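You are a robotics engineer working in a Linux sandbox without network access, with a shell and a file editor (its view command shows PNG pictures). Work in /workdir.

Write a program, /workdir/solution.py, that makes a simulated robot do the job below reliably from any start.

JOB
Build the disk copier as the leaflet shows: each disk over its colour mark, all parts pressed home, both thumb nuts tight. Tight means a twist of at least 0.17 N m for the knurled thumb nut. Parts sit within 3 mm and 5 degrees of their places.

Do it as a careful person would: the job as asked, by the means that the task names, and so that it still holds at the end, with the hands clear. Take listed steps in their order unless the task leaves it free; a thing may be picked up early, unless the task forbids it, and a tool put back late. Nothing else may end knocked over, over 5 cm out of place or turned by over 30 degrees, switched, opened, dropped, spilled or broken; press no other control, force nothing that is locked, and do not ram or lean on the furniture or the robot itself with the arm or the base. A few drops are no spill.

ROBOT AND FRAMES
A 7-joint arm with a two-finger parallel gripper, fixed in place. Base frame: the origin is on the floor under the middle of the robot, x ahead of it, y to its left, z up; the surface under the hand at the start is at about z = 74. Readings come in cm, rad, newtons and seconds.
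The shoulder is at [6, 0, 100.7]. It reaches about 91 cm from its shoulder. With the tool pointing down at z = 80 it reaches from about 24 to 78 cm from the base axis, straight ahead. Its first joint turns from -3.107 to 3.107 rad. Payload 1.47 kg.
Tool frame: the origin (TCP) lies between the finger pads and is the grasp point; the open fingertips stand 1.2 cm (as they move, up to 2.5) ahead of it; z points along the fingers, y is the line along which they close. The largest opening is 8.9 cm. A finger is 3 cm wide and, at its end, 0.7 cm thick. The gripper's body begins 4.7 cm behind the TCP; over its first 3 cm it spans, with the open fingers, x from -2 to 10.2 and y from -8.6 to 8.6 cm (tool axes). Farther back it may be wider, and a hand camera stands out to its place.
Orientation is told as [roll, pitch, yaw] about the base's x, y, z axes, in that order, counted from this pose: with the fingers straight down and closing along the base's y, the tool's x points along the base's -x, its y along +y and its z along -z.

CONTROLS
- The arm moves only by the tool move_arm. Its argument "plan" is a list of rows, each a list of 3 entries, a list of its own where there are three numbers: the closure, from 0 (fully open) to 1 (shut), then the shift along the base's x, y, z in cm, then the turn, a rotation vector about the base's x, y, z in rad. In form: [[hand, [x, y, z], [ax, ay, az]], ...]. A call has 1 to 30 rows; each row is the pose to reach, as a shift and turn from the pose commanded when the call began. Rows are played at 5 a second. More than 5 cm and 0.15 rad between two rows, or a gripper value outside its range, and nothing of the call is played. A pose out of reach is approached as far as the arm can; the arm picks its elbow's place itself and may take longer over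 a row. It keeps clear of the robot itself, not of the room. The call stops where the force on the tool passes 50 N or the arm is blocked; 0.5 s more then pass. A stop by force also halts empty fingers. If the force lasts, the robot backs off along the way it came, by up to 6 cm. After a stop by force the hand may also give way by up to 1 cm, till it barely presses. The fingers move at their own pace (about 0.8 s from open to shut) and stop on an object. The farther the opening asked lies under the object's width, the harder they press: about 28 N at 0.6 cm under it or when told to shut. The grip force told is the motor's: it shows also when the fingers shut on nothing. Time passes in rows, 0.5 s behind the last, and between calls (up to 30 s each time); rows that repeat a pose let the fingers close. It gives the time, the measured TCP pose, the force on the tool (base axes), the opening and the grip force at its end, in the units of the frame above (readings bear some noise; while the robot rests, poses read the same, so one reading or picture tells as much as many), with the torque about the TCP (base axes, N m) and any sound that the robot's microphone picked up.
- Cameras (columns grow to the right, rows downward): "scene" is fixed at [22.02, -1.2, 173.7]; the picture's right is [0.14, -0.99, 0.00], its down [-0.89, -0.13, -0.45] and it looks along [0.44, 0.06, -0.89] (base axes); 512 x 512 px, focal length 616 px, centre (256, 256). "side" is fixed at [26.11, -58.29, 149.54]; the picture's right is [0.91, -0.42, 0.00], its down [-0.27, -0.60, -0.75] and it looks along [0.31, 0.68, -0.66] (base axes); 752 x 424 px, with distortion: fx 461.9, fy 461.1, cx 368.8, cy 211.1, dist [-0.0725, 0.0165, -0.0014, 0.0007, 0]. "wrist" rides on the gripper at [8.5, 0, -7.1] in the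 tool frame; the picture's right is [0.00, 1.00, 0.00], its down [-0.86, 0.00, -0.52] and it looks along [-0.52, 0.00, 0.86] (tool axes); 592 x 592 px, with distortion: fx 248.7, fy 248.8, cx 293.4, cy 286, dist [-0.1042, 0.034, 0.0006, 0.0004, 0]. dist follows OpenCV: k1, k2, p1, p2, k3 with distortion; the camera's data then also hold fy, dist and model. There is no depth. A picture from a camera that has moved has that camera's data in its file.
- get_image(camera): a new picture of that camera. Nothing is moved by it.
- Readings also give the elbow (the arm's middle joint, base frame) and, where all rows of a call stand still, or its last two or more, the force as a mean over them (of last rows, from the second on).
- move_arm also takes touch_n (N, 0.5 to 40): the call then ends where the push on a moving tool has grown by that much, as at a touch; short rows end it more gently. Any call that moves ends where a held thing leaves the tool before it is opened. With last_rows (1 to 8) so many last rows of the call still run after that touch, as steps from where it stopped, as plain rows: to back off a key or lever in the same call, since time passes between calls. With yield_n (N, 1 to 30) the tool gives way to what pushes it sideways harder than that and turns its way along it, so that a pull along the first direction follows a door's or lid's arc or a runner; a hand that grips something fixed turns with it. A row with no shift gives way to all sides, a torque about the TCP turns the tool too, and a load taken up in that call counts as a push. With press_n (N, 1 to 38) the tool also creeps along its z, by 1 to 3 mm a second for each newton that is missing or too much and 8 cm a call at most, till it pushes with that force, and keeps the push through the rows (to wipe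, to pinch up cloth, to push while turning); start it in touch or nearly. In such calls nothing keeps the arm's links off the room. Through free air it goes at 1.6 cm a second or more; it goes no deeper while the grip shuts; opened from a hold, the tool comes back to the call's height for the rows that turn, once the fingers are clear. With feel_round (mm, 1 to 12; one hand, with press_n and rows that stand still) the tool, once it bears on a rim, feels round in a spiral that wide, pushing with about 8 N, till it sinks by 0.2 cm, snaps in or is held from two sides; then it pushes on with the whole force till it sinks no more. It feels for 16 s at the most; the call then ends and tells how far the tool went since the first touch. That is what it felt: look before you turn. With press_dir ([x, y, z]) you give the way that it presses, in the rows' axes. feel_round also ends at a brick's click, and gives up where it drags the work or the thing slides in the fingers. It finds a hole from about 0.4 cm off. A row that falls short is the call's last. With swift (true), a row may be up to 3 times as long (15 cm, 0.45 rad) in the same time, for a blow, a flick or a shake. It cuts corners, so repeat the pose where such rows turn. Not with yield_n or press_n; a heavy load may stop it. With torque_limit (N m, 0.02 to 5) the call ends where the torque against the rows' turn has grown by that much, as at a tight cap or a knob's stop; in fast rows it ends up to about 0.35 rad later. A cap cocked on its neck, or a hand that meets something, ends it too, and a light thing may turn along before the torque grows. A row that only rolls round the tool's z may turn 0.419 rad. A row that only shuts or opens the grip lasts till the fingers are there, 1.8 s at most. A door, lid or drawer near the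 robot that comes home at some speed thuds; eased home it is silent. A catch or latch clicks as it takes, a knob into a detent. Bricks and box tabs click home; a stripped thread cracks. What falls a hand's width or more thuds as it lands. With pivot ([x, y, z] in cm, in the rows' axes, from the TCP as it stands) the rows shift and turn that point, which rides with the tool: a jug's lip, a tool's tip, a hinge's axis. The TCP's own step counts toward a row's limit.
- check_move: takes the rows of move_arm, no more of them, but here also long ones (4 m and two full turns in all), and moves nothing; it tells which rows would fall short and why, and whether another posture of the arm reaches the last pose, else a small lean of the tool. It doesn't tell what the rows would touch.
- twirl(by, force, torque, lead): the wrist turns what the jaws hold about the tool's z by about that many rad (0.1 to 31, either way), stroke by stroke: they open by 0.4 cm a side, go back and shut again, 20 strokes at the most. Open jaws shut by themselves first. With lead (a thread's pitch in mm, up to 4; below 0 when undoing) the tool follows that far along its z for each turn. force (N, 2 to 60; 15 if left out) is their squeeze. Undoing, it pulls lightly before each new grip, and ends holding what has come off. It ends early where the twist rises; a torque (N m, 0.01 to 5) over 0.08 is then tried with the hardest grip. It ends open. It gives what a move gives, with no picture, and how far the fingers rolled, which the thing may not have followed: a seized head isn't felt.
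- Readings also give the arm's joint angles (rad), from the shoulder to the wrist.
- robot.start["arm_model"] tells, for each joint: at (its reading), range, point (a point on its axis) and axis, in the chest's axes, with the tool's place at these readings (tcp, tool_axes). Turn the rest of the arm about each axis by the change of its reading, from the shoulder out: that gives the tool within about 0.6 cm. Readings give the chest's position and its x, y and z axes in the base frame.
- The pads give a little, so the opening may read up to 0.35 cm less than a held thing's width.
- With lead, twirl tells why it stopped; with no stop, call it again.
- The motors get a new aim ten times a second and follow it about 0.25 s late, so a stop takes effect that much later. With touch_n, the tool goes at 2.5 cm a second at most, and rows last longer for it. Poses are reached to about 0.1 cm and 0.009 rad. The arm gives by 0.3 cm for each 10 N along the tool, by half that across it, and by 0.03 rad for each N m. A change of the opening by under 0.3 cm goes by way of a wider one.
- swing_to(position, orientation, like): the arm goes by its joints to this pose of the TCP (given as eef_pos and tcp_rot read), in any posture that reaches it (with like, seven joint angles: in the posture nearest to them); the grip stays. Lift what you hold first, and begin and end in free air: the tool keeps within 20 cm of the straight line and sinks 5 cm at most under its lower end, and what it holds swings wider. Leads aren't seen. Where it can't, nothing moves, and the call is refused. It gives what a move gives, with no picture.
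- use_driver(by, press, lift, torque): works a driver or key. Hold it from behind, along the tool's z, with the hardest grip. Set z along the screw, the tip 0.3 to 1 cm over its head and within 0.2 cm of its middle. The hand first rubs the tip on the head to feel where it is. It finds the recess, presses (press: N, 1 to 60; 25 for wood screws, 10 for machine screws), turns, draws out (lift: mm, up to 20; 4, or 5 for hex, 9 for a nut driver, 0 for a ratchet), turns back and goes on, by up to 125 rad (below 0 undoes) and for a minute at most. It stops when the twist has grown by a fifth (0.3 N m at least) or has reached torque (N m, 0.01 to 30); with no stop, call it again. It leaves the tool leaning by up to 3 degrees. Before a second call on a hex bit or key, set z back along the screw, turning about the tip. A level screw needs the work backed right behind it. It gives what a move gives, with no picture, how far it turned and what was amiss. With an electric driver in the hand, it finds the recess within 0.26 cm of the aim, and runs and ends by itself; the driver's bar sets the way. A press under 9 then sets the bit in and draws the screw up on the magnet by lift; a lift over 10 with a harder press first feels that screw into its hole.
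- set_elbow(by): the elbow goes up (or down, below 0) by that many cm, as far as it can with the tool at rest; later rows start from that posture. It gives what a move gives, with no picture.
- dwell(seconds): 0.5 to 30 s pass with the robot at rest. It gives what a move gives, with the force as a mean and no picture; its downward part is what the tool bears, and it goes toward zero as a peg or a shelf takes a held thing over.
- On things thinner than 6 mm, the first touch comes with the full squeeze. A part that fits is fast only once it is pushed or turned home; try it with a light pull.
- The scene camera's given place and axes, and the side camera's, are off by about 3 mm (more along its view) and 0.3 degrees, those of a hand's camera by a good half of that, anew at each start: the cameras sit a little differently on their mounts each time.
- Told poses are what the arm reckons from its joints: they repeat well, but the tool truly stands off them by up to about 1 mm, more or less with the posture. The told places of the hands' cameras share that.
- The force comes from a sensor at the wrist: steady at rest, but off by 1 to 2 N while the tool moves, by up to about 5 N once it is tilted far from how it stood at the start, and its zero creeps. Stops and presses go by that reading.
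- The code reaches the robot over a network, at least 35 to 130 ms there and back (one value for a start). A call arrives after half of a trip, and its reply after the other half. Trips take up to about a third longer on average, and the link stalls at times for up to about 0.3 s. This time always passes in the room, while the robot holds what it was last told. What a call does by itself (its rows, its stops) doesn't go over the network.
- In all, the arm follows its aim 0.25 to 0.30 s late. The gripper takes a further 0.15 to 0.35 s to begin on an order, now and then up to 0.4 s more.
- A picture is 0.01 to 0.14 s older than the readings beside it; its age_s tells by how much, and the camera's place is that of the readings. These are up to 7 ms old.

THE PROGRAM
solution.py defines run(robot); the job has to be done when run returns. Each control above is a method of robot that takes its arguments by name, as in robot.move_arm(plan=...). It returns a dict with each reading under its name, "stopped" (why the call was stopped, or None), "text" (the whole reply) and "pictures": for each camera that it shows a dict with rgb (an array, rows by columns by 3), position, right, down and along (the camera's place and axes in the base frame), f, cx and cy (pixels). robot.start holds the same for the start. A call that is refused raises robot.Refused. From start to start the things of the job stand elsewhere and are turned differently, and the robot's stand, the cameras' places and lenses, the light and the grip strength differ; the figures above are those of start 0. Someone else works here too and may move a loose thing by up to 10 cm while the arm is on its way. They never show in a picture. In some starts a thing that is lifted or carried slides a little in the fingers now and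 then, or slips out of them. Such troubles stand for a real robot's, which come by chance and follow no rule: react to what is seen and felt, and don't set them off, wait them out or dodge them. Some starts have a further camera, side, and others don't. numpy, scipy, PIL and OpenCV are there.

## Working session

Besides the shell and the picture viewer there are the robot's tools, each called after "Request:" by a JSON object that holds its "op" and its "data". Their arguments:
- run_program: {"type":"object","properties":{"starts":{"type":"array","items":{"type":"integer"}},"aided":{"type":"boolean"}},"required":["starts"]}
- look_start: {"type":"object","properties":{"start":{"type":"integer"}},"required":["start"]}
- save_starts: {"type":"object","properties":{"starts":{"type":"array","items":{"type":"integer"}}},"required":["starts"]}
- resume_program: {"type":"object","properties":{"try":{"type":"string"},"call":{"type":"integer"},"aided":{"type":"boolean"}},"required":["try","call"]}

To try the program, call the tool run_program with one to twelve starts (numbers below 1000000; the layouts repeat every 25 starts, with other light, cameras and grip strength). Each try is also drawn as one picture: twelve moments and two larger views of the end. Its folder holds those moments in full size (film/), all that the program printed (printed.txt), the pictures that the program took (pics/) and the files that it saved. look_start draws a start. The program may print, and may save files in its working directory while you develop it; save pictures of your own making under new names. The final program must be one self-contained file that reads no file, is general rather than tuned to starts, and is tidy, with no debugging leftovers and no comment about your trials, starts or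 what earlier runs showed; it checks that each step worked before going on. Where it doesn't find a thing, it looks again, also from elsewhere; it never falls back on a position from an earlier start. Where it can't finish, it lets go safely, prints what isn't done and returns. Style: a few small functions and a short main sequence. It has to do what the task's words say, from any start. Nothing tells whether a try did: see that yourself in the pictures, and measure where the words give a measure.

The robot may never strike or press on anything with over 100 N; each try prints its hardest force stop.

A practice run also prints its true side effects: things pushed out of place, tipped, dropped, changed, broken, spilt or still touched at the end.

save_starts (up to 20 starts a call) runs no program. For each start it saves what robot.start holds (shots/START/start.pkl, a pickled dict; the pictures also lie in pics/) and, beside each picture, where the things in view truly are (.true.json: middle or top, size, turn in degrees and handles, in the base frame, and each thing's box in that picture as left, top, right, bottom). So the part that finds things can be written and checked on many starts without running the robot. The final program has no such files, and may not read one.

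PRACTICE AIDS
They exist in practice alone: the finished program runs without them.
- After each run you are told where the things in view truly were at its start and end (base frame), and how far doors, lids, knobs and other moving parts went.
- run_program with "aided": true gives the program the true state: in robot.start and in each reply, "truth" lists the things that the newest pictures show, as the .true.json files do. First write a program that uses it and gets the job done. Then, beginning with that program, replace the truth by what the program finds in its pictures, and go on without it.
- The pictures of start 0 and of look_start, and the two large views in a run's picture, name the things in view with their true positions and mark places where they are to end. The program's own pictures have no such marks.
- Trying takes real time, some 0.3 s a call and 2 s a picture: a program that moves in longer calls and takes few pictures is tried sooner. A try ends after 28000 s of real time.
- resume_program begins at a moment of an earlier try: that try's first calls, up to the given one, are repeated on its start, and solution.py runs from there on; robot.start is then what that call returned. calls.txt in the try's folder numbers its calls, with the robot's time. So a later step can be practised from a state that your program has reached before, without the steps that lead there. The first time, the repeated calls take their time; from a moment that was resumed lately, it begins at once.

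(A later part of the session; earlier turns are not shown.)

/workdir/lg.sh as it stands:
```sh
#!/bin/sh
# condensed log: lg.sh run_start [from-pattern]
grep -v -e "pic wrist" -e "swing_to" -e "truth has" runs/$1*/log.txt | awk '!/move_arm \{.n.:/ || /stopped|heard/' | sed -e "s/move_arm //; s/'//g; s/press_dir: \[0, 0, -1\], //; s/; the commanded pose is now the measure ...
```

Request:
{"op": "run_program", "data": {"starts": [326,327,328,333,335,343,346,348], "aided": true}}

```text
start 326: the program ran to its end; ended at 1462 s after 665 calls; force stops 0; side effects: dc disk2 was dropped, not set down; dc disk4 was dropped, not set down; dc disk3 was dropped, not set down; dc disk5 was dropped, not set down; dc disk1 was dropped, not set down; picture: runs/025_start326/film.png
truly, at the start (base frame, cm): disk copier base middle [44.3, -4.9, 81.9], turned -46.0 degrees; ribbed guide wall middle [62.7, 17.5, 78.8], turned -89.0 degrees; ribbed guide wall middle [57.2, 17.4, 78.8], turned -89.0 degrees; square case fan middle [39.9, -29.3, 77.0], turned 88.0 degrees; white dust filter middle [51.5, 17.3, 78.3], turned 1.0 degrees; top bar middle [63.0, -6.5, 75.5], turned -82.0 degrees; copier memory module middle [69.3, -30.0, 76.3], turned -90.0 degrees; copier memory module middle [69.3, -34.0, 76.3], turned -90.0 degrees; gold heat sink middle [69.6, -16.8, 75.2], turned -60.0 degrees; black power module middle [52.1, -32.6, 76.7], turned -123.0 degrees; purple boot stick middle [52.8, -24.6, 77.2], turned -90.0 degrees; red disk caddy middle [71.5, 16.4, 80.1], turned -89.0 degrees; orange disk caddy middle [71.4, 23.6, 80.1], turned -89.0 degrees; yellow disk caddy middle [71.6, 11.6, 80.1], turned -89.0 degrees; green disk caddy middle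 [71.5, 18.8, 80.1], turned -89.0 degrees; blue disk caddy middle [71.5, 14.0, 80.1], turned -89.0 degrees
truly, at the end (base frame, cm): disk copier base middle [44.3, -4.9, 81.9], turned -46.0 degrees; ribbed guide wall middle [46.3, -1.9, 79.4], turned -46.0 degrees; ribbed guide wall middle [41.3, -6.9, 79.4], turned 134.0 degrees; square case fan middle [39.9, -29.3, 77.0], turned 88.0 degrees; white dust filter middle [51.5, 17.3, 78.3], turned 1.0 degrees; top bar middle [63.0, -6.5, 75.5], turned -82.0 degrees; copier memory module middle [69.3, -30.0, 76.3], turned -90.0 degrees; copier memory module middle [69.3, -34.0, 76.3], turned -90.0 degrees; gold heat sink middle [69.6, -16.8, 75.2], turned -60.0 degrees; black power module middle [52.1, -32.6, 76.7], turned -123.0 degrees; purple boot stick middle [52.8, -24.6, 77.2], turned -90.0 degrees; red disk caddy middle [40.8, -1.3, 82.9], turned -46.0 degrees; orange disk caddy middle [42.0, -2.6, 82.9], turned -46.0 degrees; yellow disk caddy middle [43.2, -3.8, 82.9], turned -46.0 degrees; green disk caddy middle [44.4, -5.0, 82.9], turned -46.0 degrees; blue disk caddy middle [54.0, 3.0, 79.7], turned -135.0 degrees
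back wall ok
front wall ok
Trouble with the red disk: dev drop.
red disk ok
Trouble with the orange disk: dev drop.
orange disk ok
Trouble with the yellow disk: dev drop.
yellow disk ok
Trouble with the green disk: dev drop.
green disk ok
Trouble with the blue disk: dev drop.
Trouble with the blue disk: it slipped out of the fingers.
blue disk FAILED
Trouble with the white disk: dev drop.
white disk ok

start 327: the program ran to its end; ended at 1227 s after 466 calls; force stops 0; side effects: dc sink on the floor; picture: runs/025_start327/film.png
truly, at the start (base frame, cm): disk copier base middle [43.4, -10.6, 81.9], turned -180.0 degrees; ribbed guide wall middle [61.5, 11.9, 78.8], turned -94.0 degrees; ribbed guide wall middle [56.0, 12.2, 78.8], turned -94.0 degrees; square case fan middle [42.2, -22.0, 77.0], turned 77.0 degrees; white dust filter middle [50.3, 12.6, 78.3], turned -4.0 degrees; top bar middle [65.5, -11.3, 75.5], turned -85.0 degrees; copier memory module middle [69.3, -35.0, 76.3], turned -90.0 degrees; copier memory module middle [69.3, -39.0, 76.3], turned -90.0 degrees; gold heat sink middle [57.0, -46.7, 75.2], turned -7.0 degrees; black power module middle [64.5, -6.7, 76.7], turned 171.0 degrees; purple boot stick middle [52.8, -29.6, 77.2], turned -90.0 degrees; red disk caddy middle [70.2, 10.1, 80.1], turned -94.0 degrees; orange disk caddy middle [70.6, 17.3, 80.1], turned -94.0 degrees; yellow disk caddy middle [69.9, 5.3, 80.1], turned -94.0 degrees; green disk caddy middle [70.3, 12.5, 80.1], turned -94.0 degrees; blue disk caddy middle [70.0, 7.7, 80.1], turned -94.0 degrees
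truly, at the end (base frame, cm): disk copier base middle [43.4, -10.6, 81.9], turned -180.0 degrees; ribbed guide wall middle [61.5, 11.9, 78.8], turned -94.0 degrees; ribbed guide wall middle [56.0, 12.2, 78.8], turned -94.0 degrees; square case fan middle [42.2, -22.0, 77.0], turned 77.0 degrees; white dust filter middle [50.3, 12.6, 78.3], turned -4.0 degrees; top bar middle [65.5, -11.3, 75.5], turned -85.0 degrees; copier memory module middle [69.3, -35.0, 76.3], turned -90.0 degrees; copier memory module middle [69.3, -39.0, 76.3], turned -90.0 degrees; gold heat sink middle [76.1, -83.2, 1.0], turned -69.0 degrees; black power module middle [33.6, -7.9, 77.6], turned -180.0 degrees; purple boot stick middle [52.8, -29.6, 77.2], turned -90.0 degrees; red disk caddy middle [70.2, 10.1, 80.1], turned -94.0 degrees; orange disk caddy middle [70.6, 17.3, 80.1], turned -94.0 degrees; yellow disk caddy middle [69.9, 5.3, 80.1], turned -94.0 degrees; green disk caddy middle [70.3, 12.5, 80.1], turned -94.0 degrees; blue disk caddy middle [70.0, 7.7, 80.1], turned -94.0 degrees
Trouble with the power module: dev drop.
power module ok
Trouble with the heat sink: dev drop.
Trouble with the heat sink: the heat sink was not found.
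heat sink FAILED

start 328: the program ran to its end; ended at 1438 s after 610 calls; force stops 0; side effects: none; picture: runs/025_start328/film.png
truly, at the start (base frame, cm): disk copier base middle [46.6, -2.4, 81.9], turned -2.0 degrees; ribbed guide wall middle [62.7, 21.2, 78.8], turned -89.0 degrees; ribbed guide wall middle [57.2, 21.2, 78.8], turned -89.0 degrees; square case fan middle [63.0, -45.2, 77.0], turned -64.0 degrees; white dust filter middle [51.5, 21.1, 78.3], turned 1.0 degrees; top bar middle [71.2, -1.4, 75.5], turned -94.0 degrees; copier memory module middle [69.3, -25.0, 76.3], turned -91.0 degrees; copier memory module middle [69.3, -29.0, 76.3], turned -91.0 degrees; gold heat sink middle [77.6, -26.1, 75.0], turned 21.0 degrees; black power module middle [60.4, -14.9, 75.5], turned 26.0 degrees; purple boot stick middle [52.9, -19.3, 77.2], turned -91.0 degrees; red disk caddy middle [71.5, 20.1, 80.1], turned -89.0 degrees; orange disk caddy middle [71.4, 27.3, 80.1], turned -89.0 degrees; yellow disk caddy middle [71.5, 15.3, 80.1], turned -89.0 degrees; green disk caddy middle [71.4, 22.5, 80.1], turned -89.0 degrees; blue disk caddy middle [71.5, 17.7, 80.1], turned -89.0 degrees
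truly, at the end (base frame, cm): disk copier base middle [46.6, -2.4, 81.9], turned -2.0 degrees; ribbed guide wall middle [46.0, 1.2, 79.4], turned -2.0 degrees; ribbed guide wall middle [45.7, -5.9, 79.4], turned 178.0 degrees; square case fan middle [63.0, -45.2, 77.0], turned -64.0 degrees; white dust filter middle [51.4, 21.0, 78.3], turned 1.0 degrees; top bar middle [71.2, -1.4, 75.5], turned -94.0 degrees; copier memory module middle [69.3, -25.0, 76.3], turned -91.0 degrees; copier memory module middle [69.3, -29.0, 76.3], turned -91.0 degrees; gold heat sink middle [77.6, -26.1, 75.0], turned 21.0 degrees; black power module middle [60.4, -14.9, 75.5], turned 26.0 degrees; purple boot stick middle [52.9, -19.3, 77.2], turned -91.0 degrees; red disk caddy middle [41.6, -2.2, 82.9], turned -2.0 degrees; orange disk caddy middle [72.0, 27.5, 80.5], turned -89.0 degrees; yellow disk caddy middle [45.0, -2.3, 82.9], turned -3.0 degrees; green disk caddy middle [60.4, -36.4, 75.8], turned 66.0 degrees; blue disk caddy middle [69.5, 21.5, 79.6], turned -81.0 degrees
back wall ok
front wall ok
Trouble with the red disk: dev drop.
red disk ok
Trouble with the orange disk: dev drop.
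Trouble with the orange disk: it slipped out of the fingers.
orange disk FAILED
Trouble with the yellow disk: dev drop.
yellow disk ok
Trouble with the green disk: dev drop.
Trouble with the green disk: the green disk is not where it was.
green disk FAILED
Trouble with the blue disk: dev drop.
Trouble with the blue disk: the fingers did not get the blue disk.
blue disk FAILED
Trouble with the white disk: the white disk is not where it was.
Trouble with the white disk: dev drop.
white disk FAILED

start 333: the program ran to its end; ended at 2216 s after 787 calls; force stops 0; side effects: none; picture: runs/025_start333/film.png
truly, at the start (base frame, cm): disk copier base middle [36.5, 11.8, 81.9], turned -173.0 degrees; ribbed guide wall middle [62.5, 27.6, 78.8], turned -90.0 degrees; ribbed guide wall middle [57.0, 27.6, 78.8], turned -90.0 degrees; square case fan middle [49.3, -0.6, 77.0], turned -40.0 degrees; white dust filter middle [51.3, 27.6, 78.3], turned 0.0 degrees; top bar middle [68.4, 2.2, 75.5], turned -94.0 degrees; copier memory module middle [62.5, -23.0, 76.3], turned -92.0 degrees; copier memory module middle [62.4, -27.0, 76.3], turned -92.0 degrees; gold heat sink middle [63.8, 14.1, 75.2], turned -45.0 degrees; black power module middle [61.6, 4.4, 74.9], turned 80.0 degrees; purple boot stick middle [46.2, -16.9, 77.2], turned -92.0 degrees; red disk caddy middle [71.3, 26.4, 80.1], turned -90.0 degrees; orange disk caddy middle [71.3, 33.6, 80.1], turned -90.0 degrees; yellow disk caddy middle [71.3, 21.6, 80.1], turned -90.0 degrees; green disk caddy middle [71.3, 28.8, 80.1], turned -90.0 degrees; blue disk caddy middle [71.3, 24.0, 80.1], turned -90.0 degrees
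truly, at the end (base frame, cm): disk copier base middle [36.5, 11.8, 81.9], turned -173.0 degrees; ribbed guide wall middle [62.5, 27.6, 78.8], turned -90.0 degrees; ribbed guide wall middle [57.0, 27.6, 78.8], turned -90.0 degrees; square case fan middle [49.3, -0.6, 77.0], turned -40.0 degrees; white dust filter middle [51.3, 27.6, 78.3], turned 0.0 degrees; top bar middle [36.5, 11.8, 89.0], turned 7.0 degrees; copier memory module middle [62.5, -23.0, 76.3], turned -92.0 degrees; copier memory module middle [62.4, -27.0, 76.3], turned -92.0 degrees; gold heat sink middle [27.2, 7.8, 77.7], turned -173.0 degrees; black power module middle [26.5, 13.4, 77.6], turned 7.0 degrees; purple boot stick middle [47.4, 16.5, 78.9], turned 7.0 degrees; red disk caddy middle [71.3, 26.4, 80.1], turned -90.0 degrees; orange disk caddy middle [71.3, 33.6, 80.1], turned -90.0 degrees; yellow disk caddy middle [71.3, 21.6, 80.1], turned -90.0 degrees; green disk caddy middle [71.3, 28.8, 80.1], turned -90.0 degrees; blue disk caddy middle [71.3, 24.0, 80.1], turned -90.0 degrees
Trouble with the power module: dev drop.
power module ok
Trouble with the heat sink: dev drop.
heat sink ok
Trouble with the boot stick: dev drop.
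boot stick ok
Trouble with the top bar: dev drop.
top bar ok
Trouble with the left nut: dev drop.
left nut ok
Trouble with the right nut: dev drop.
right nut ok

start 335: the program ran to its end; ended at 2200 s after 854 calls; force stops 0; side effects: none; picture: runs/025_start335/film.png
truly, at the start (base frame, cm): disk copier base middle [43.7, 5.8, 81.9], turned 4.0 degrees; ribbed guide wall middle [62.5, 22.6, 78.8], turned -90.0 degrees; ribbed guide wall middle [57.0, 22.6, 78.8], turned -90.0 degrees; square case fan middle [44.7, -7.8, 77.0], turned -78.0 degrees; white dust filter middle [51.3, 22.6, 78.3], turned 0.0 degrees; top bar middle [65.4, -1.0, 75.5], turned -85.0 degrees; copier memory module middle [64.3, -25.2, 76.3], turned -91.0 degrees; copier memory module middle [64.2, -29.2, 76.3], turned -91.0 degrees; gold heat sink middle [46.7, -35.6, 75.0], turned 63.0 degrees; black power module middle [70.7, -5.2, 75.1], turned 7.0 degrees; purple boot stick middle [47.9, -19.3, 77.2], turned -91.0 degrees; red disk caddy middle [71.3, 21.4, 80.1], turned -90.0 degrees; orange disk caddy middle [71.3, 28.6, 80.1], turned -90.0 degrees; yellow disk caddy middle [71.3, 16.6, 80.1], turned -90.0 degrees; green disk caddy middle [71.3, 23.8, 80.1], turned -90.0 degrees; blue disk caddy middle [71.3, 19.0, 80.1], turned -90.0 degrees
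truly, at the end (base frame, cm): disk copier base middle [43.8, 5.8, 81.9], turned 4.0 degrees; ribbed guide wall middle [62.5, 22.6, 78.8], turned -90.0 degrees; ribbed guide wall middle [57.0, 22.6, 78.8], turned -90.0 degrees; square case fan middle [44.7, -7.8, 77.0], turned -78.0 degrees; white dust filter middle [51.3, 22.6, 78.3], turned 0.0 degrees; top bar middle [43.7, 5.9, 89.0], turned -176.0 degrees; copier memory module middle [64.3, -25.2, 76.3], turned -91.0 degrees; copier memory module middle [64.2, -29.2, 76.3], turned -91.0 degrees; gold heat sink middle [53.3, 9.3, 77.7], turned 94.0 degrees; black power module middle [53.7, 3.8, 77.6], turned -176.0 degrees; purple boot stick middle [48.2, -19.3, 76.2], turned -153.0 degrees; red disk caddy middle [71.3, 21.4, 80.1], turned -90.0 degrees; orange disk caddy middle [71.3, 28.6, 80.1], turned -90.0 degrees; yellow disk caddy middle [71.3, 16.6, 80.1], turned -90.0 degrees; green disk caddy middle [71.3, 23.8, 80.1], turned -90.0 degrees; blue disk caddy middle [71.3, 19.0, 80.1], turned -90.0 degrees
Trouble with the power module: dev drop.
power module ok
Trouble with the heat sink: dev drop.
heat sink ok
Trouble with the boot stick: dev drop.
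Trouble with the boot stick: the boot stick does not go in.
boot stick FAILED
Trouble with the top bar: dev drop.
top bar ok
Trouble with the left nut: dev drop.
left nut ok
Trouble with the right nut: dev drop.
right nut ok

start 343: the program ran to its end; ended at 1450 s after 649 calls; force stops 0; side effects: dc disk2 was dropped, not set down; dc disk5 was dropped, not set down; dc disk4 was dropped, not set down; dc disk1 was dropped, not set down; picture: runs/025_start343/film.png
truly, at the start (base frame, cm): disk copier base middle [38.6, -5.1, 81.9], turned -7.0 degrees; ribbed guide wall middle [62.5, 22.6, 78.8], turned -90.0 degrees; ribbed guide wall middle [57.0, 22.6, 78.8], turned -90.0 degrees; square case fan middle [59.2, 2.2, 77.0], turned -93.0 degrees; white dust filter middle [51.3, 22.6, 78.3], turned 0.0 degrees; top bar middle [69.0, -0.3, 75.5], turned -88.0 degrees; copier memory module middle [69.1, -24.8, 76.3], turned -88.0 degrees; copier memory module middle [69.2, -28.8, 76.3], turned -88.0 degrees; gold heat sink middle [61.4, 8.8, 75.0], turned -70.0 degrees; black power module middle [68.2, -12.6, 76.7], turned 164.0 degrees; purple boot stick middle [52.4, -19.9, 77.2], turned -88.0 degrees; red disk caddy middle [71.3, 21.4, 80.1], turned -90.0 degrees; orange disk caddy middle [71.3, 28.6, 80.1], turned -90.0 degrees; yellow disk caddy middle [71.3, 16.6, 80.1], turned -90.0 degrees; green disk caddy middle [71.3, 23.8, 80.1], turned -90.0 degrees; blue disk caddy middle [71.3, 19.0, 80.1], turned -90.0 degrees
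truly, at the end (base frame, cm): disk copier base middle [38.6, -5.1, 81.9], turned -7.0 degrees; ribbed guide wall middle [38.3, -1.3, 79.4], turned -7.0 degrees; ribbed guide wall middle [37.4, -8.5, 79.4], turned 173.0 degrees; square case fan middle [59.2, 2.2, 77.0], turned -93.0 degrees; white dust filter middle [51.3, 22.6, 78.3], turned 0.0 degrees; top bar middle [69.0, -0.3, 75.5], turned -88.0 degrees; copier memory module middle [69.1, -24.8, 76.3], turned -88.0 degrees; copier memory module middle [69.2, -28.8, 76.3], turned -88.0 degrees; gold heat sink middle [61.4, 8.8, 75.0], turned -70.0 degrees; black power module middle [68.2, -12.6, 76.7], turned 164.0 degrees; purple boot stick middle [52.4, -19.9, 77.2], turned -88.0 degrees; red disk caddy middle [32.7, -3.8, 82.7], turned -175.0 degrees; orange disk caddy middle [69.5, 33.9, 76.7], turned 1.0 degrees; yellow disk caddy middle [37.0, -4.9, 82.9], turned -7.0 degrees; green disk caddy middle [38.7, -5.1, 82.9], turned -7.0 degrees; blue disk caddy middle [69.5, 18.1, 81.5], turned -92.0 degrees
back wall ok
front wall ok
Trouble with the red disk: dev drop.
Trouble with the red disk: the red disk does not go home.
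red disk FAILED
Trouble with the orange disk: dev drop.
Trouble with the orange disk: the fingers did not get the orange disk.
orange disk FAILED
Trouble with the yellow disk: dev drop.
yellow disk ok
Trouble with the green disk: dev drop.
green disk ok
Trouble with the blue disk: dev drop.
Trouble with the blue disk: it slipped out of the fingers.
blue disk FAILED
Trouble with the white disk: dev drop.
white disk ok

start 346: the program ran to its end; ended at 1841 s after 752 calls; force stops 0; side effects: none; picture: runs/025_start346/film.png
truly, at the start (base frame, cm): disk copier base middle [58.1, -1.2, 81.9], turned -89.0 degrees; ribbed guide wall middle [59.6, 22.5, 78.8], turned -88.0 degrees; ribbed guide wall middle [54.1, 22.3, 78.8], turned -88.0 degrees; square case fan middle [39.1, 5.0, 77.0], turned 158.0 degrees; white dust filter middle [48.4, 22.2, 78.3], turned 2.0 degrees; top bar middle [69.6, -0.5, 75.5], turned -92.0 degrees; copier memory module middle [69.1, -26.0, 76.3], turned -92.0 degrees; copier memory module middle [69.0, -30.0, 76.3], turned -92.0 degrees; gold heat sink middle [46.5, 9.1, 75.0], turned -13.0 degrees; black power module middle [70.8, -3.0, 76.7], turned -65.0 degrees; purple boot stick middle [52.7, -20.1, 77.2], turned -92.0 degrees; red disk caddy middle [68.4, 21.6, 80.1], turned -88.0 degrees; orange disk caddy middle [68.2, 28.8, 80.1], turned -88.0 degrees; yellow disk caddy middle [68.5, 16.8, 80.1], turned -88.0 degrees; green disk caddy middle [68.3, 24.0, 80.1], turned -88.0 degrees; blue disk caddy middle [68.5, 19.2, 80.1], turned -88.0 degrees
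truly, at the end (base frame, cm): disk copier base middle [58.1, -1.2, 81.9], turned -89.0 degrees; ribbed guide wall middle [59.6, 22.5, 78.8], turned -88.0 degrees; ribbed guide wall middle [54.1, 22.3, 78.8], turned -88.0 degrees; square case fan middle [39.1, 5.0, 77.0], turned 158.0 degrees; white dust filter middle [48.4, 22.2, 78.3], turned 2.0 degrees; top bar middle [58.2, -1.2, 89.0], turned -89.0 degrees; copier memory module middle [69.0, -26.0, 76.3], turned -92.0 degrees; copier memory module middle [68.9, -30.0, 76.3], turned -92.0 degrees; gold heat sink middle [61.1, -10.9, 77.7], turned -179.0 degrees; black power module middle [55.5, -11.0, 77.6], turned 91.0 degrees; purple boot stick middle [62.1, -16.5, 74.4], turned 38.0 degrees; red disk caddy middle [68.4, 21.6, 80.1], turned -88.0 degrees; orange disk caddy middle [68.2, 28.8, 80.1], turned -88.0 degrees; yellow disk caddy middle [68.5, 16.8, 80.1], turned -88.0 degrees; green disk caddy middle [68.3, 24.0, 80.1], turned -88.0 degrees; blue disk caddy middle [68.5, 19.2, 80.1], turned -88.0 degrees
Trouble with the power module: dev drop.
power module ok
Trouble with the heat sink: dev drop.
heat sink ok
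Trouble with the boot stick: dev drop.
Trouble with the boot stick: the fingers cannot get at the boot stick.
boot stick FAILED
Trouble with the top bar: dev drop.
top bar ok
Trouble with the left nut: dev drop.
Trouble with the left nut: it slipped out of the fingers.
left nut FAILED

start 348: the program ran to its end; ended at 1746 s after 705 calls; force stops 0; side effects: dc disk3 was dropped, not set down; dc disk5 was dropped, not set down; dc disk2 was dropped, not set down; dc disk4 was dropped, not set down; dc disk0 was dropped, not set down; picture: runs/025_start348/film.png
truly, at the start (base frame, cm): disk copier base middle [57.7, -9.9, 81.9], turned -90.0 degrees; ribbed guide wall middle [62.5, 12.6, 78.8], turned -90.0 degrees; ribbed guide wall middle [57.0, 12.6, 78.8], turned -90.0 degrees; square case fan middle [46.8, -10.7, 77.0], turned -16.0 degrees; white dust filter middle [51.3, 12.6, 78.3], turned 0.0 degrees; top bar middle [69.6, -9.6, 75.5], turned -91.0 degrees; copier memory module middle [67.5, -33.9, 76.3], turned -89.0 degrees; copier memory module middle [67.6, -37.9, 76.3], turned -89.0 degrees; gold heat sink middle [46.8, -4.5, 75.0], turned 108.0 degrees; black power module middle [66.1, -47.4, 74.9], turned -28.0 degrees; purple boot stick middle [50.9, -28.7, 77.2], turned -89.0 degrees; red disk caddy middle [71.3, 11.4, 80.1], turned -90.0 degrees; orange disk caddy middle [71.3, 18.6, 80.1], turned -90.0 degrees; yellow disk caddy middle [71.3, 6.6, 80.1], turned -90.0 degrees; green disk caddy middle [71.3, 13.8, 80.1], turned -90.0 degrees; blue disk caddy middle [71.3, 9.0, 80.1], turned -90.0 degrees
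truly, at the end (base frame, cm): disk copier base middle [57.7, -9.9, 81.9], turned -90.0 degrees; ribbed guide wall middle [61.3, -9.1, 79.4], turned -90.0 degrees; ribbed guide wall middle [54.2, -9.1, 79.4], turned 90.0 degrees; square case fan middle [46.8, -10.7, 77.0], turned -16.0 degrees; white dust filter middle [51.2, 12.6, 78.3], turned 0.0 degrees; top bar middle [69.6, -9.6, 75.5], turned -91.0 degrees; copier memory module middle [67.5, -33.9, 76.3], turned -89.0 degrees; copier memory module middle [67.6, -37.9, 76.3], turned -89.0 degrees; gold heat sink middle [46.8, -4.5, 75.0], turned 108.0 degrees; black power module middle [66.1, -47.4, 74.9], turned -28.0 degrees; purple boot stick middle [50.9, -28.7, 77.2], turned -89.0 degrees; red disk caddy middle [57.8, -4.9, 82.9], turned -90.0 degrees; orange disk caddy middle [57.8, -6.6, 82.9], turned -90.0 degrees; yellow disk caddy middle [57.7, -8.3, 82.9], turned -90.0 degrees; green disk caddy middle [57.7, -10.0, 82.9], turned -90.0 degrees; blue disk caddy middle [83.5, 15.7, 74.5], turned 178.0 degrees
back wall ok
front wall ok
Trouble with the red disk: dev drop.
red disk ok
Trouble with the orange disk: dev drop.
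orange disk ok
Trouble with the yellow disk: dev drop.
yellow disk ok
Trouble with the green disk: dev drop.
green disk ok
Trouble with the blue disk: dev drop.
Trouble with the blue disk: the fingers cannot get at the blue disk.
blue disk FAILED
Trouble with the white disk: dev drop.
Trouble with the white disk: the white disk was not found.
white disk FAILED
```

```bash
cd /workdir; cat > ev.sh <<'E'
#!/bin/sh
# ev.sh run_start 'from' 'to'
./lg.sh $1 | awk -v a="$2" -v b="$3" '$0~a{f=1} f{print} f&&$0~b{exit}' | grep -v -E "^refit (base|tray|rack)" | cut -c1-${4:-200}
E
chmod +x ev.sh; ./ev.sh 025_start326 "DROP blue" "RESULT blue"; echo ====; ./ev.sh 025_start328 "DROP orange" "RESULT orange"; echo ====; ./ev.sh 025_start328 "DROP green" "RESULT white"
```

```text
DROP blue disk 2
  #459 {n: 7,d: [-0.98,-0.2,18.0]} [70.51,13.13,104.25] F [-0.5,0.3,-0.5] M [-0.05,-0.08,0.02] o 7.52 0.1 heard: thud
PRINT Trouble with the blue disk: dev drop.
AGAIN blue disk call 465
locate blue disk [65.6 14.1 80.4] 4 1.36 [71.49,14.07,79.3,90.0,-0.01,-89.35] T [0.05,-0.11,0.0] yaw 0.4 tilt 90 cpu 14.3
FOUND blue disk [71.49,14.07,79.3,90.0,-0.01,-89.35] None T [0.05,-0.11,0.0] yaw 0.4 tilt 90
PLAN blue disk 18.67 0.94 [-0.0,4.38,11.23,0.0,-67.5,-90.0] 1 cpu 0.5
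ASIDE blue disk
PLAN blue disk inf 0 None None cpu 0.4
PLAN blue disk 8.82 0.94 [0.0,1.24,9.93,0.0,-67.5,-90.0] 5 cpu 0.6
refit blue disk [0.02,-0.0,0.01,0.0,0.13,-0.0] 0.93 134 T [0.05,-0.07,0.0] yaw 0.2 tilt 90
refit blue disk [-0.02,-0.0,0.01,0.0,-0.01,0.0] 0.87 205 T [0.06,-0.09,0.0] yaw 0.2 tilt 90
  #529 {touch_n: 6,n: 8,d: [-0.01,0.02,-5.66]} [61.52,13.94,80.56] F [-0.7,1.9,-2.3] M [-0.26,-0.23,-0.08] o 1.68 0.0
inhand same [0.8,0.86,0.86]  T [0.05,-0.08,-0.04] yaw 0.2 tilt 0
  #534 {touch_n: 3,n: 11,d: [0.0,0.0,-2.2]} [53.31,3.17,84.02] F [1.0,-2.5,1.5] M [0.03,-0.05,-0.11] o 0.97 25.1 row 8: touch the 
refit blue disk [-0.01,0.16,-0.0,0.0,-0.0,-0.1] 0.88 61 T [-0.11,0.05,-0.03] yaw 0.1 tilt 0
PLAN blue disk 2.06 7.0 [0.8,0.0,9.3,0.0,0.0,-180.0] 0 cpu 0.2
refit blue disk [0.03,-0.1,0.0,0.0,-0.01,0.06] 0.86 309 T [-0.01,-0.01,-0.04] yaw 0.0 tilt 0
refit blue disk [-0.03,-0.01,0.01,-0.0,-0.0,-0.06] 0.84 618 T [-0.03,-0.03,-0.04] yaw 0.1 tilt 0
  #548 {touch_n: 6,n: 8,d: [0.01,0.02,-5.76]} [51.84,3.46,83.32] F [-0.8,0.2,-0.4] M [-0.03,-0.12,0.03] o 7.79 0.0
  #550 {n: 6,d: [0.0,0.0,2.5]} [52.12,3.53,86.55] F [-0.1,-1.7,1.3] M [-0.02,-0.09,0.02] o 2.39 24.3 row 6: the held thing left the tool
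PRINT Trouble with the blue disk: it slipped out of the fingers.
RESULT blue disk FAILED
====
DROP orange disk 1
PRINT Trouble with the orange disk: dev drop.
AGAIN orange disk call 234
FOUND orange disk [71.38,27.32,74.36,0.23,-0.29,-89.39] rack T [0.04,-0.05,0.0] yaw 0.4 tilt 0
PLAN orange disk 6.45 7.0 [0.0,0.0,10.8,-0.0,-15.0,180.0] 1 cpu 2.0
refit orange disk [-0.03,-0.02,0.0,0.06,-0.1,0.01] 0.73 120 T [-0.0,-0.02,0.0] yaw 0.3 tilt 0
refit orange disk [-0.01,-0.01,0.0,0.01,-0.08,0.01] 0.74 220 T [0.01,-0.02,-0.0] yaw 0.3 tilt 0
  #283 {touch_n: 6,n: 7,d: [-0.01,0.02,-4.18]} [71.36,27.34,85.17] F [-0.4,-0.2,-0.6] M [0.06,-0.04,0.0] o 7.8 0.1
  #285 {n: 6,d: [0.0,0.0,2.5]} [71.26,27.44,88.07] F [-1.9,-0.2,2.7] M [0.0,0.01,-0.05] o 2.55 27.9 row 6: the held thing left the tool
PRINT Trouble with the orange disk: it slipped out of the fingers.
RESULT orange disk FAILED
====
DROP green disk 2
  #378 {n: 7,d: [-1.9,-0.63,18.0]} [70.13,21.3,100.81] F [-0.2,-0.1,-0.4] M [0.02,-0.03,0.0] o 7.53 0.0 out of reach,approached as far as the arm can: row 4 (row 4: the arm is stretched; short by 3.5 
PRINT Trouble with the green disk: dev drop.
AGAIN green disk call 384
locate green disk [76.6 22.5 80.1] 4 1.47 [82.24,22.65,77.05,68.62,0.19,-89.48] T [1.0,0.0,-0.34] yaw -0.5 tilt 111 cpu 12.2
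FOUND green disk [82.24,22.65,77.05,68.62,0.19,-89.48] None T [1.0,0.0,-0.34] yaw -0.5 tilt 111
PLAN green disk inf 0 None None cpu 0.9
ASIDE green disk
PLAN green disk inf 0 None None cpu 0.6
PLAN green disk 7.48 0.94 [-0.0,3.76,6.73,-0.0,-52.5,-90.0] 0 cpu 2.0
refit green disk [-0.06,0.01,-0.02,0.0,-0.05,-0.02] 0.78 139 T [0.98,-0.06,-0.34] yaw -0.5 tilt 111
refit green disk [0.03,-0.01,0.02,-0.0,0.12,0.05] 0.76 216 T [1.0,-0.02,-0.35] yaw -0.6 tilt 111
  #446 {touch_n: 6,n: 7,d: [-0.02,-0.04,-4.45]} [77.36,22.61,82.99] F [0.4,-0.2,-0.3] M [0.03,0.05,0.0] o 1.68 0.0
slide 0.4
inhand [-0.0,0.0,0.4,-0.0,0.0,-0.0] [0.69,0.8,0.78] TAKEN T [0.06,0.04,-1.42] yaw -0.0 tilt 180
  #452 {touch_n: 3,n: 13,d: [0.0,-0.0,-2.6]} [56.28,-23.53,83.52] F [0.7,-0.4,-0.3] M [-0.07,0.03,-0.1] o 0.95 28.0 row 4: touch the 
refit green disk [0.43,-0.07,-0.0,0.0,-0.0,0.12] 0.26 270 T [3.69,-9.05,-5.73] yaw 65.9 tilt 85
PRINT Trouble with the green disk: the green disk is not where it was.
RESULT green disk FAILED
STEP blue disk call 459
PLAN blue disk 1.76 7.0 [-0.0,0.0,9.3,0.0,0.0,-180.0] 0 cpu 0.1
refit blue disk [-0.0,0.0,0.0,0.04,-0.09,-0.0] 0.9 255 T [0.01,-0.03,-0.05] yaw 0.3 tilt 0
refit blue disk [0.01,-0.0,0.0,-0.03,-0.07,-0.0] 0.91 510 T [0.01,-0.02,-0.06] yaw 0.3 tilt 0
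  #465 {touch_n: 6,n: 8,d: [0.0,0.0,-5.77]} [71.42,17.73,83.67] F [0.1,-0.1,-0.5] M [0.01,0.01,0.0] o 7.8 0.1
DROP blue disk 3
  #468 {n: 7,d: [-1.93,-0.52,18.0]} [69.55,17.27,104.26] F [0.1,0.0,-0.4] M [0.01,0.01,0.0] o 7.53 0.0 heard: thud
PRINT Trouble with the blue disk: dev drop.
AGAIN blue disk call 474
locate blue disk [70.9 20.7 79.9] 4 1.47 [69.77,18.08,76.33,-15.21,-33.06,-89.63] T [-0.05,-0.11,0.03] yaw 0.6 tilt 37 cpu 12.5
FOUND blue disk [69.77,18.08,76.33,-15.21,-33.06,-89.63] None T [-0.05,-0.11,0.03] yaw 0.6 tilt 37
PLAN blue disk 19.19 2.3 [1.96,-1.71,12.79,-0.0,-60.0,180.0] 0 cpu 2.6
ASIDE blue disk
PLAN blue disk 5.45 7.0 [0.25,0.0,4.87,0.0,52.5,0.0] 0 cpu 0.2
refit blue disk [-0.0,-0.02,-0.0,-0.14,0.06,-0.22] 0.8 340 T [-0.04,-0.11,0.03] yaw 0.9 tilt 37
refit blue disk [0.0,-0.01,0.0,0.04,-0.02,0.06] 0.82 642 T [-0.03,-0.11,0.03] yaw 0.8 tilt 37
  #538 {touch_n: 6,n: 12,d: [-0.01,0.0,-9.49]} [70.95,20.43,81.78] F [-0.3,0.3,-1.2] M [0.04,0.0,0.0] o 7.75 0.0 row 10: touch the
PRINT Trouble with the blue disk: the fingers did not get the blue disk.
RESULT blue disk FAILED
STEP white disk call 542
PLAN white disk 3.3 7.0 [-0.53,0.0,9.43,0.0,-7.5,-180.0] 0 cpu 0.3
refit white disk [0.01,-0.01,-0.0,0.0,0.04,0.0] 0.33 96
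PRINT Trouble with the white disk: the white disk is not where it was.
AGAIN white disk call 550
FOUND white disk [71.42,25.0,74.41,0.14,-2.03,-89.12] rack
PLAN white disk 3.2 7.0 [0.07,0.0,9.35,0.0,-7.5,-180.0] 0 cpu 0.3
refit white disk [-0.05,-0.07,0.0,0.18,-0.14,0.0] 0.73 110
refit white disk [-0.0,-0.01,0.0,-0.02,-0.03,-0.0] 0.76 206
  #601 {touch_n: 6,n: 8,d: [-0.02,0.0,-5.72]} [71.39,25.25,83.7] F [0.2,0.0,-0.4] M [0.01,0.03,0.01] o 7.75 0.0
DROP white disk 1
PRINT Trouble with the white disk: dev drop.
RESULT white disk FAILED
```

```bash
cd /workdir && ./ev.sh 025_start343 "DROP red" "RESULT orange"; echo ====; ./ev.sh 025_start343 "DROP blue" "RESULT blue"; echo ====; ./ev.sh 025_start348 "DROP blue" "RESULT white"
```

```text
DROP red disk 2
  #53 {n: 7,d: [-1.9,-0.62,18.0]} [69.99,21.04,101.37] F [0.3,-0.2,0.0] M [0.03,0.06,0.0] o 7.52 0.0 out of reach,approached as far as the arm can: row 4 (row 4: the arm is stretched; short by 3.3 cm 
PRINT Trouble with the red disk: dev drop.
AGAIN red disk call 59
locate red disk [72.2 21.7 81.8] 4 1.08 [70.27,22.19,75.52,-17.42,4.77,-89.2] T [0.21,-0.36,-0.28] yaw -0.8 tilt 12 cpu 19.7
locate red disk [76.8 18.9 81.7] 4 1.32 [72.81,22.43,75.48,0.96,-5.26,88.01] T [-0.69,-0.5,-0.49] yaw 2.0 tilt 12 cpu 15.4
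FOUND red disk [72.81,22.43,75.48,0.96,-5.26,88.01] None T [-0.69,-0.5,-0.49] yaw 2.0 tilt 12
PLAN red disk 3.38 7.0 [-0.25,0.0,9.3,0.0,0.0,-180.0] 0 cpu 0.3
refit red disk [0.24,0.32,-0.03,0.14,0.02,1.48] 0.44 171 T [-0.38,-0.76,-0.49] yaw 0.5 tilt 12
refit red disk [0.02,0.01,-0.0,0.07,0.01,0.72] 0.38 351 T [-0.38,-0.78,-0.48] yaw -0.2 tilt 12
  #132 {touch_n: 6,n: 8,d: [0.01,0.02,-5.81]} [72.62,21.59,84.72] F [0.0,0.0,-0.1] M [0.01,0.02,0.0] o 7.8 0.1
slide -1.14
inhand [-0.0,0.0,-1.14,0.0,0.0,-0.0] [0.16,0.22,0.26] TAKEN T [-0.66,0.65,0.74] yaw -0.4 tilt 13
slide 0.54
inhand [0.0,-0.0,0.54,-0.0,0.0,-0.0] [0.16,0.24,0.28] TAKEN T [-0.68,0.7,0.21] yaw -0.4 tilt 13
  #140 {touch_n: 6,n: 3,d: [-0.02,0.02,-0.55]} [33.47,-4.37,95.42] F [0.0,0.0,-1.3] M [-0.01,0.01,0.0] o 7.36 27.5
  #141 {touch_n: 4,n: 11,d: [0.0,-0.0,-2.2]} [33.48,-4.39,93.21] F [0.3,0.0,-1.2] M [-0.01,0.05,0.01] o 7.36 27.2
  #142 {touch_n: 8,n: 16,d: [0.0,0.0,-5.37]} [33.52,-4.39,93.03] F [0.0,0.1,-1.2] M [-0.01,0.01,0.01] o 7.36 27.5 row 3: touch the 
  #144 {touch_n: 6,n: 3,d: [0.08,0.7,0.0]} [33.51,-3.74,95.45] F [0.1,-0.2,-1.2] M [0.02,0.03,0.0] o 7.36 27.6
  #145 {touch_n: 4,n: 11,d: [0.0,-0.0,-2.2]} [33.54,-3.74,93.27] F [-0.1,-0.1,-1.4] M [0.01,0.0,0.01] o 7.36 27.5
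  #146 {touch_n: 6,n: 4,d: [0.06,0.54,2.15]} [33.6,-3.21,95.45] F [-0.1,-0.3,-1.4] M [0.03,0.0,0.0] o 7.36 26.9
  #147 {touch_n: 4,n: 8,d: [0.0,0.0,-1.45]} [33.55,-3.18,93.98] F [-0.2,-0.1,-1.3] M [0.01,-0.01,0.01] o 7.36 27.2
  #148 {touch_n: 2.5,n: 12,d: [0.11,0.94,-0.0]} [33.74,-2.25,94.01] F [0.0,-0.2,-1.3] M [0.03,0.01,0.0] o 7.36 26.6
  #149 {touch_n: 4,n: 11,d: [-0.2,-1.67,-0.45]} [33.58,-3.91,93.52] F [0.0,-0.1,-1.3] M [0.01,0.01,0.0] o 7.36 27.5
  #150 {touch_n: 4,n: 8,d: [-0.06,-0.51,-0.24]} [33.44,-4.39,93.33] F [-0.1,-0.1,-1.3] M [0.0,0.0,0.01] o 7.36 27.1
  #151 {touch_n: 8,n: 16,d: [0.0,0.0,-5.49]} [33.49,-4.41,88.03] F [-1.3,0.5,4.0] M [0.01,0.12,0.03] o 7.36 27.6
  #152 {touch_n: 12,n: 12,d: [0.0,0.0,-1.49]} [33.94,-4.34,87.94] F [-1.2,0.2,0.4] M [0.03,0.04,0.03] o 7.31 27.7 row 8: touch the 
lowered [0.54,0.09,0.8,-0.14,-0.43,0.2]
  #159 {touch_n: 4,n: 13,d: [0.0,0.0,-3.0]} [33.5,-6.09,90.5] F [0.0,-0.1,-0.4] M [0.02,0.01,0.01] o 0.0 20.1
  #160 {touch_n: 20,n: 19,d: [0.0,0.0,-2.5]} [34.08,-6.25,89.9] F [0.0,-0.3,-0.4] M [0.03,0.01,0.01] o 0.0 20.1 row 14: touch the
pressed -1.1374514896739925
PRINT Trouble with the red disk: the red disk does not go home.
RESULT red disk FAILED
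STEP orange disk call 165
PLAN orange disk 6.45 7.0 [0.0,0.0,10.8,-0.0,-15.0,180.0] 1 cpu 2.0
refit orange disk [-0.03,-0.0,0.0,0.04,-0.1,0.01] 0.73 120 T [-0.06,-0.07,-0.05] yaw 0.0 tilt 0
refit orange disk [-0.01,0.0,0.0,-0.03,-0.05,0.01] 0.73 222 T [-0.05,-0.08,-0.06] yaw -0.0 tilt 0
  #172 {touch_n: 6,n: 7,d: [-0.01,0.02,-4.18]} [71.35,28.66,85.23] F [0.1,0.1,-0.2] M [0.0,0.02,0.02] o 7.75 0.1
DROP orange disk 3
  #175 {n: 7,d: [-1.83,-0.8,18.0]} [70.01,28.12,102.28] F [0.1,0.2,-0.4] M [-0.02,0.02,0.02] o 7.52 0.0 out of reach,approached as far as the arm can: row 4 (row 4: the arm is stretched; short by 3.5 
PRINT Trouble with the orange disk: dev drop.
AGAIN orange disk call 181
locate orange disk [69.5 34.1 77.1] 4 1.55 [70.48,28.31,76.6,-80.2,-85.13,0.39] T [-0.07,-0.05,0.02] yaw 0.6 tilt 89 cpu 12.0
FOUND orange disk [70.48,28.31,76.6,-80.2,-85.13,0.39] None T [-0.07,-0.05,0.02] yaw 0.6 tilt 89
PLAN orange disk inf 0 None None cpu 0.5
ASIDE orange disk
PLAN orange disk inf 0 None None cpu 0.3
PLAN orange disk inf 0 None None cpu 3.6
PLAN orange disk 8.64 2.3 [1.87,-1.71,10.93,180.0,60.0,180.0] 26 cpu 1.6
refit orange disk [0.0,0.01,-0.01,0.04,-0.0,0.0] 0.8 194 T [-0.08,-0.04,0.02] yaw 0.6 tilt 89
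refit orange disk [0.0,-0.01,-0.01,0.03,-0.0,0.0] 0.82 302 T [-0.07,-0.03,0.02] yaw 0.5 tilt 89
  #240 {touch_n: 6,n: 4,d: [-0.01,-0.01,-1.97]} [67.05,38.76,79.25] F [-0.5,0.2,0.4] M [0.02,-0.04,-0.02] o 3.08 0.0 row 3: touch the 
PRINT Trouble with the orange disk: the fingers did not get the orange disk.
RESULT orange disk FAILED
====
DROP blue disk 3
  #468 {n: 7,d: [-1.93,-0.54,18.0]} [69.36,17.73,104.28] F [0.3,-0.1,-0.6] M [0.03,0.03,0.0] o 7.52 0.1 heard: thud
PRINT Trouble with the blue disk: dev drop.
AGAIN blue disk call 474
locate blue disk [69.3 18.2 82.2] 4 0.93 [69.05,16.82,80.8,4.0,16.22,88.76] T [-0.19,-0.41,-4.8] yaw -0.8 tilt 0 cpu 10.8
locate blue disk [67.2 20.3 82.8] 4 1.39 [69.39,18.08,75.8,0.01,0.0,-91.49] T [-0.09,-0.08,-0.04] yaw -0.5 tilt 0 cpu 10.5
FOUND blue disk [69.39,18.08,75.8,0.01,0.0,-91.49] None T [-0.09,-0.08,-0.04] yaw -0.5 tilt 0
PLAN blue disk 2.06 7.0 [0.8,0.0,9.3,0.0,0.0,-180.0] 0 cpu 0.2
refit blue disk [0.0,0.02,0.0,0.0,0.0,0.08] 0.84 309 T [-0.11,-0.08,-0.04] yaw -0.6 tilt 0
refit blue disk [0.01,0.01,0.01,0.0,0.01,-0.04] 0.85 618 T [-0.12,-0.06,-0.05] yaw -0.5 tilt 0
  #552 {touch_n: 6,n: 8,d: [0.0,-0.01,-5.76]} [69.37,17.26,85.1] F [0.4,0.0,-0.7] M [-0.01,0.06,0.01] o 7.75 0.1
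  #555 {n: 18,d: [-28.21,-22.6,13.1]} [67.16,11.53,106.74] F [0.9,-2.8,1.8] M [0.28,0.12,-0.01] o 0.0 23.2 J [0.216,0.585,-0.047,0.948,0.021,1.6,1.51] row 8: the held thing left the tool
PRINT Trouble with the blue disk: it slipped out of the fingers.
RESULT blue disk FAILED
====
DROP blue disk 3
  #531 {n: 7,d: [-0.99,-0.12,18.0]} [70.27,8.03,104.2] F [-0.6,-0.3,-0.5] M [0.04,-0.11,0.0] o 7.52 0.0 heard: thud
PRINT Trouble with the blue disk: dev drop.
AGAIN blue disk call 537
locate blue disk [83.2 15.6 75.1] 4 1.52 [77.74,16.15,74.42,-29.28,-89.84,-155.56] T [0.05,0.04,0.07] yaw -38.4 tilt 90 cpu 12.1
FOUND blue disk [77.74,16.15,74.42,-29.28,-89.84,-155.56] None T [0.05,0.04,0.07] yaw -38.4 tilt 90
PLAN blue disk inf 0 None None cpu 0.4
ASIDE blue disk
PLAN blue disk inf 0 None None cpu 0.3
PLAN blue disk inf 0 None None cpu 2.5
PLAN blue disk inf 0 None None cpu 1.4
PRINT Trouble with the blue disk: the fingers cannot get at the blue disk.
RESULT blue disk FAILED
STEP white disk call 593
PLAN white disk 1.75 7.0 [-0.0,0.0,9.3,0.0,0.0,0.0] 0 cpu 0.2
refit white disk [0.02,0.02,0.0,-0.0,0.12,-0.0] 0.86 187
refit white disk [-0.02,0.0,0.0,0.0,0.04,-0.0] 0.83 374
  #599 {touch_n: 6,n: 8,d: [-0.0,-0.02,-5.77]} [71.12,16.32,83.74] F [-0.7,-0.2,0.1] M [0.03,-0.13,0.0] o 7.81 0.2
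DROP white disk 3
  #602 {n: 7,d: [-0.97,-0.24,18.0]} [70.14,16.14,104.22] F [-1.3,0.0,-0.7] M [0.0,-0.2,0.0] o 7.52 0.1 heard: thud
PRINT Trouble with the white disk: dev drop.
AGAIN white disk call 608
locate white disk [79.3  8.7 79.8] 4 1.18 [78.38,0.19,74.31,-0.45,3.87,-0.49] cpu 13.1
locate white disk [78.6 -2.7 78.4] 4 1.16 [79.11,-17.56,78.7,102.92,-11.93,179.39] cpu 12.7
locate white disk [82.  10.4 79.8] 4 0.63 [81.57,9.6,74.44,-10.12,27.11,90.32] cpu 10.2
locate white disk [84.6 19.3 77.9] 4 0.73 [91.76,22.0,75.37,80.49,90.0,-9.67] cpu 14.8
PRINT Trouble with the white disk: the white disk was not found.
RESULT white disk FAILED
```

```bash
cd /workdir && ls && cat build.sh && cat full.py && wc -l src/* copier.py
```

```text
__pycache__
b0.pkl
ba.py
build.sh
cal0.pkl
copier.py
dev.py
dev_exec.py
dm.py
drops.py
dv.py
dx.py
ev.sh
ex.py
fd.py
fitb.py
full.py
ih.py
j0.pkl
jf.py
lg.sh
m0.py
ov.py
pics
runs
shots
solution.py
src
src_old_0000
src_old_0230
src_old_0430
src_old_2132
st.py
start0
sv.py
t1.py
t10.py
t11.py
t12.py
t2.py
t20.py
t21.py
t22.py
t23.py
t24.py
t25.py
t26.py
t27.py
t27m.py
t28.py
t29.py
t3.py
t30.py
t31.py
t32.py
t33.py
t34.py
t35.py
t4.py
t40.py
t41.py
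t42.py
t43.py
t44.py
t45.py
t46.py
t47.py
t48.py
t5.py
t50.py
t51.py
t52.py
t53.py
t54.py
t55.py
t56.py
t57.py
t58.py
t6.py
t7.py
t8.py
t9.py
tr.py
tw.py
v
#!/bin/sh
cd /workdir; cat src/[0-9]*.py > copier.py
import sys; sys.path.insert(0,'/workdir')
from dx import *
def main(R,say):
    copier.Job=J; copier.ATTEMPTS=3; copier.run(R)
run=runner(main)
   159 src/10_geometry.py
   190 src/20_parts.py
   174 src/30_vision.py
   179 src/35_find.py
   144 src/40_arm.py
   238 src/50_plan.py
   309 src/55_scout.py
   199 src/60_job.py
   139 src/70_main.py
  1731 copier.py
  3462 total
```

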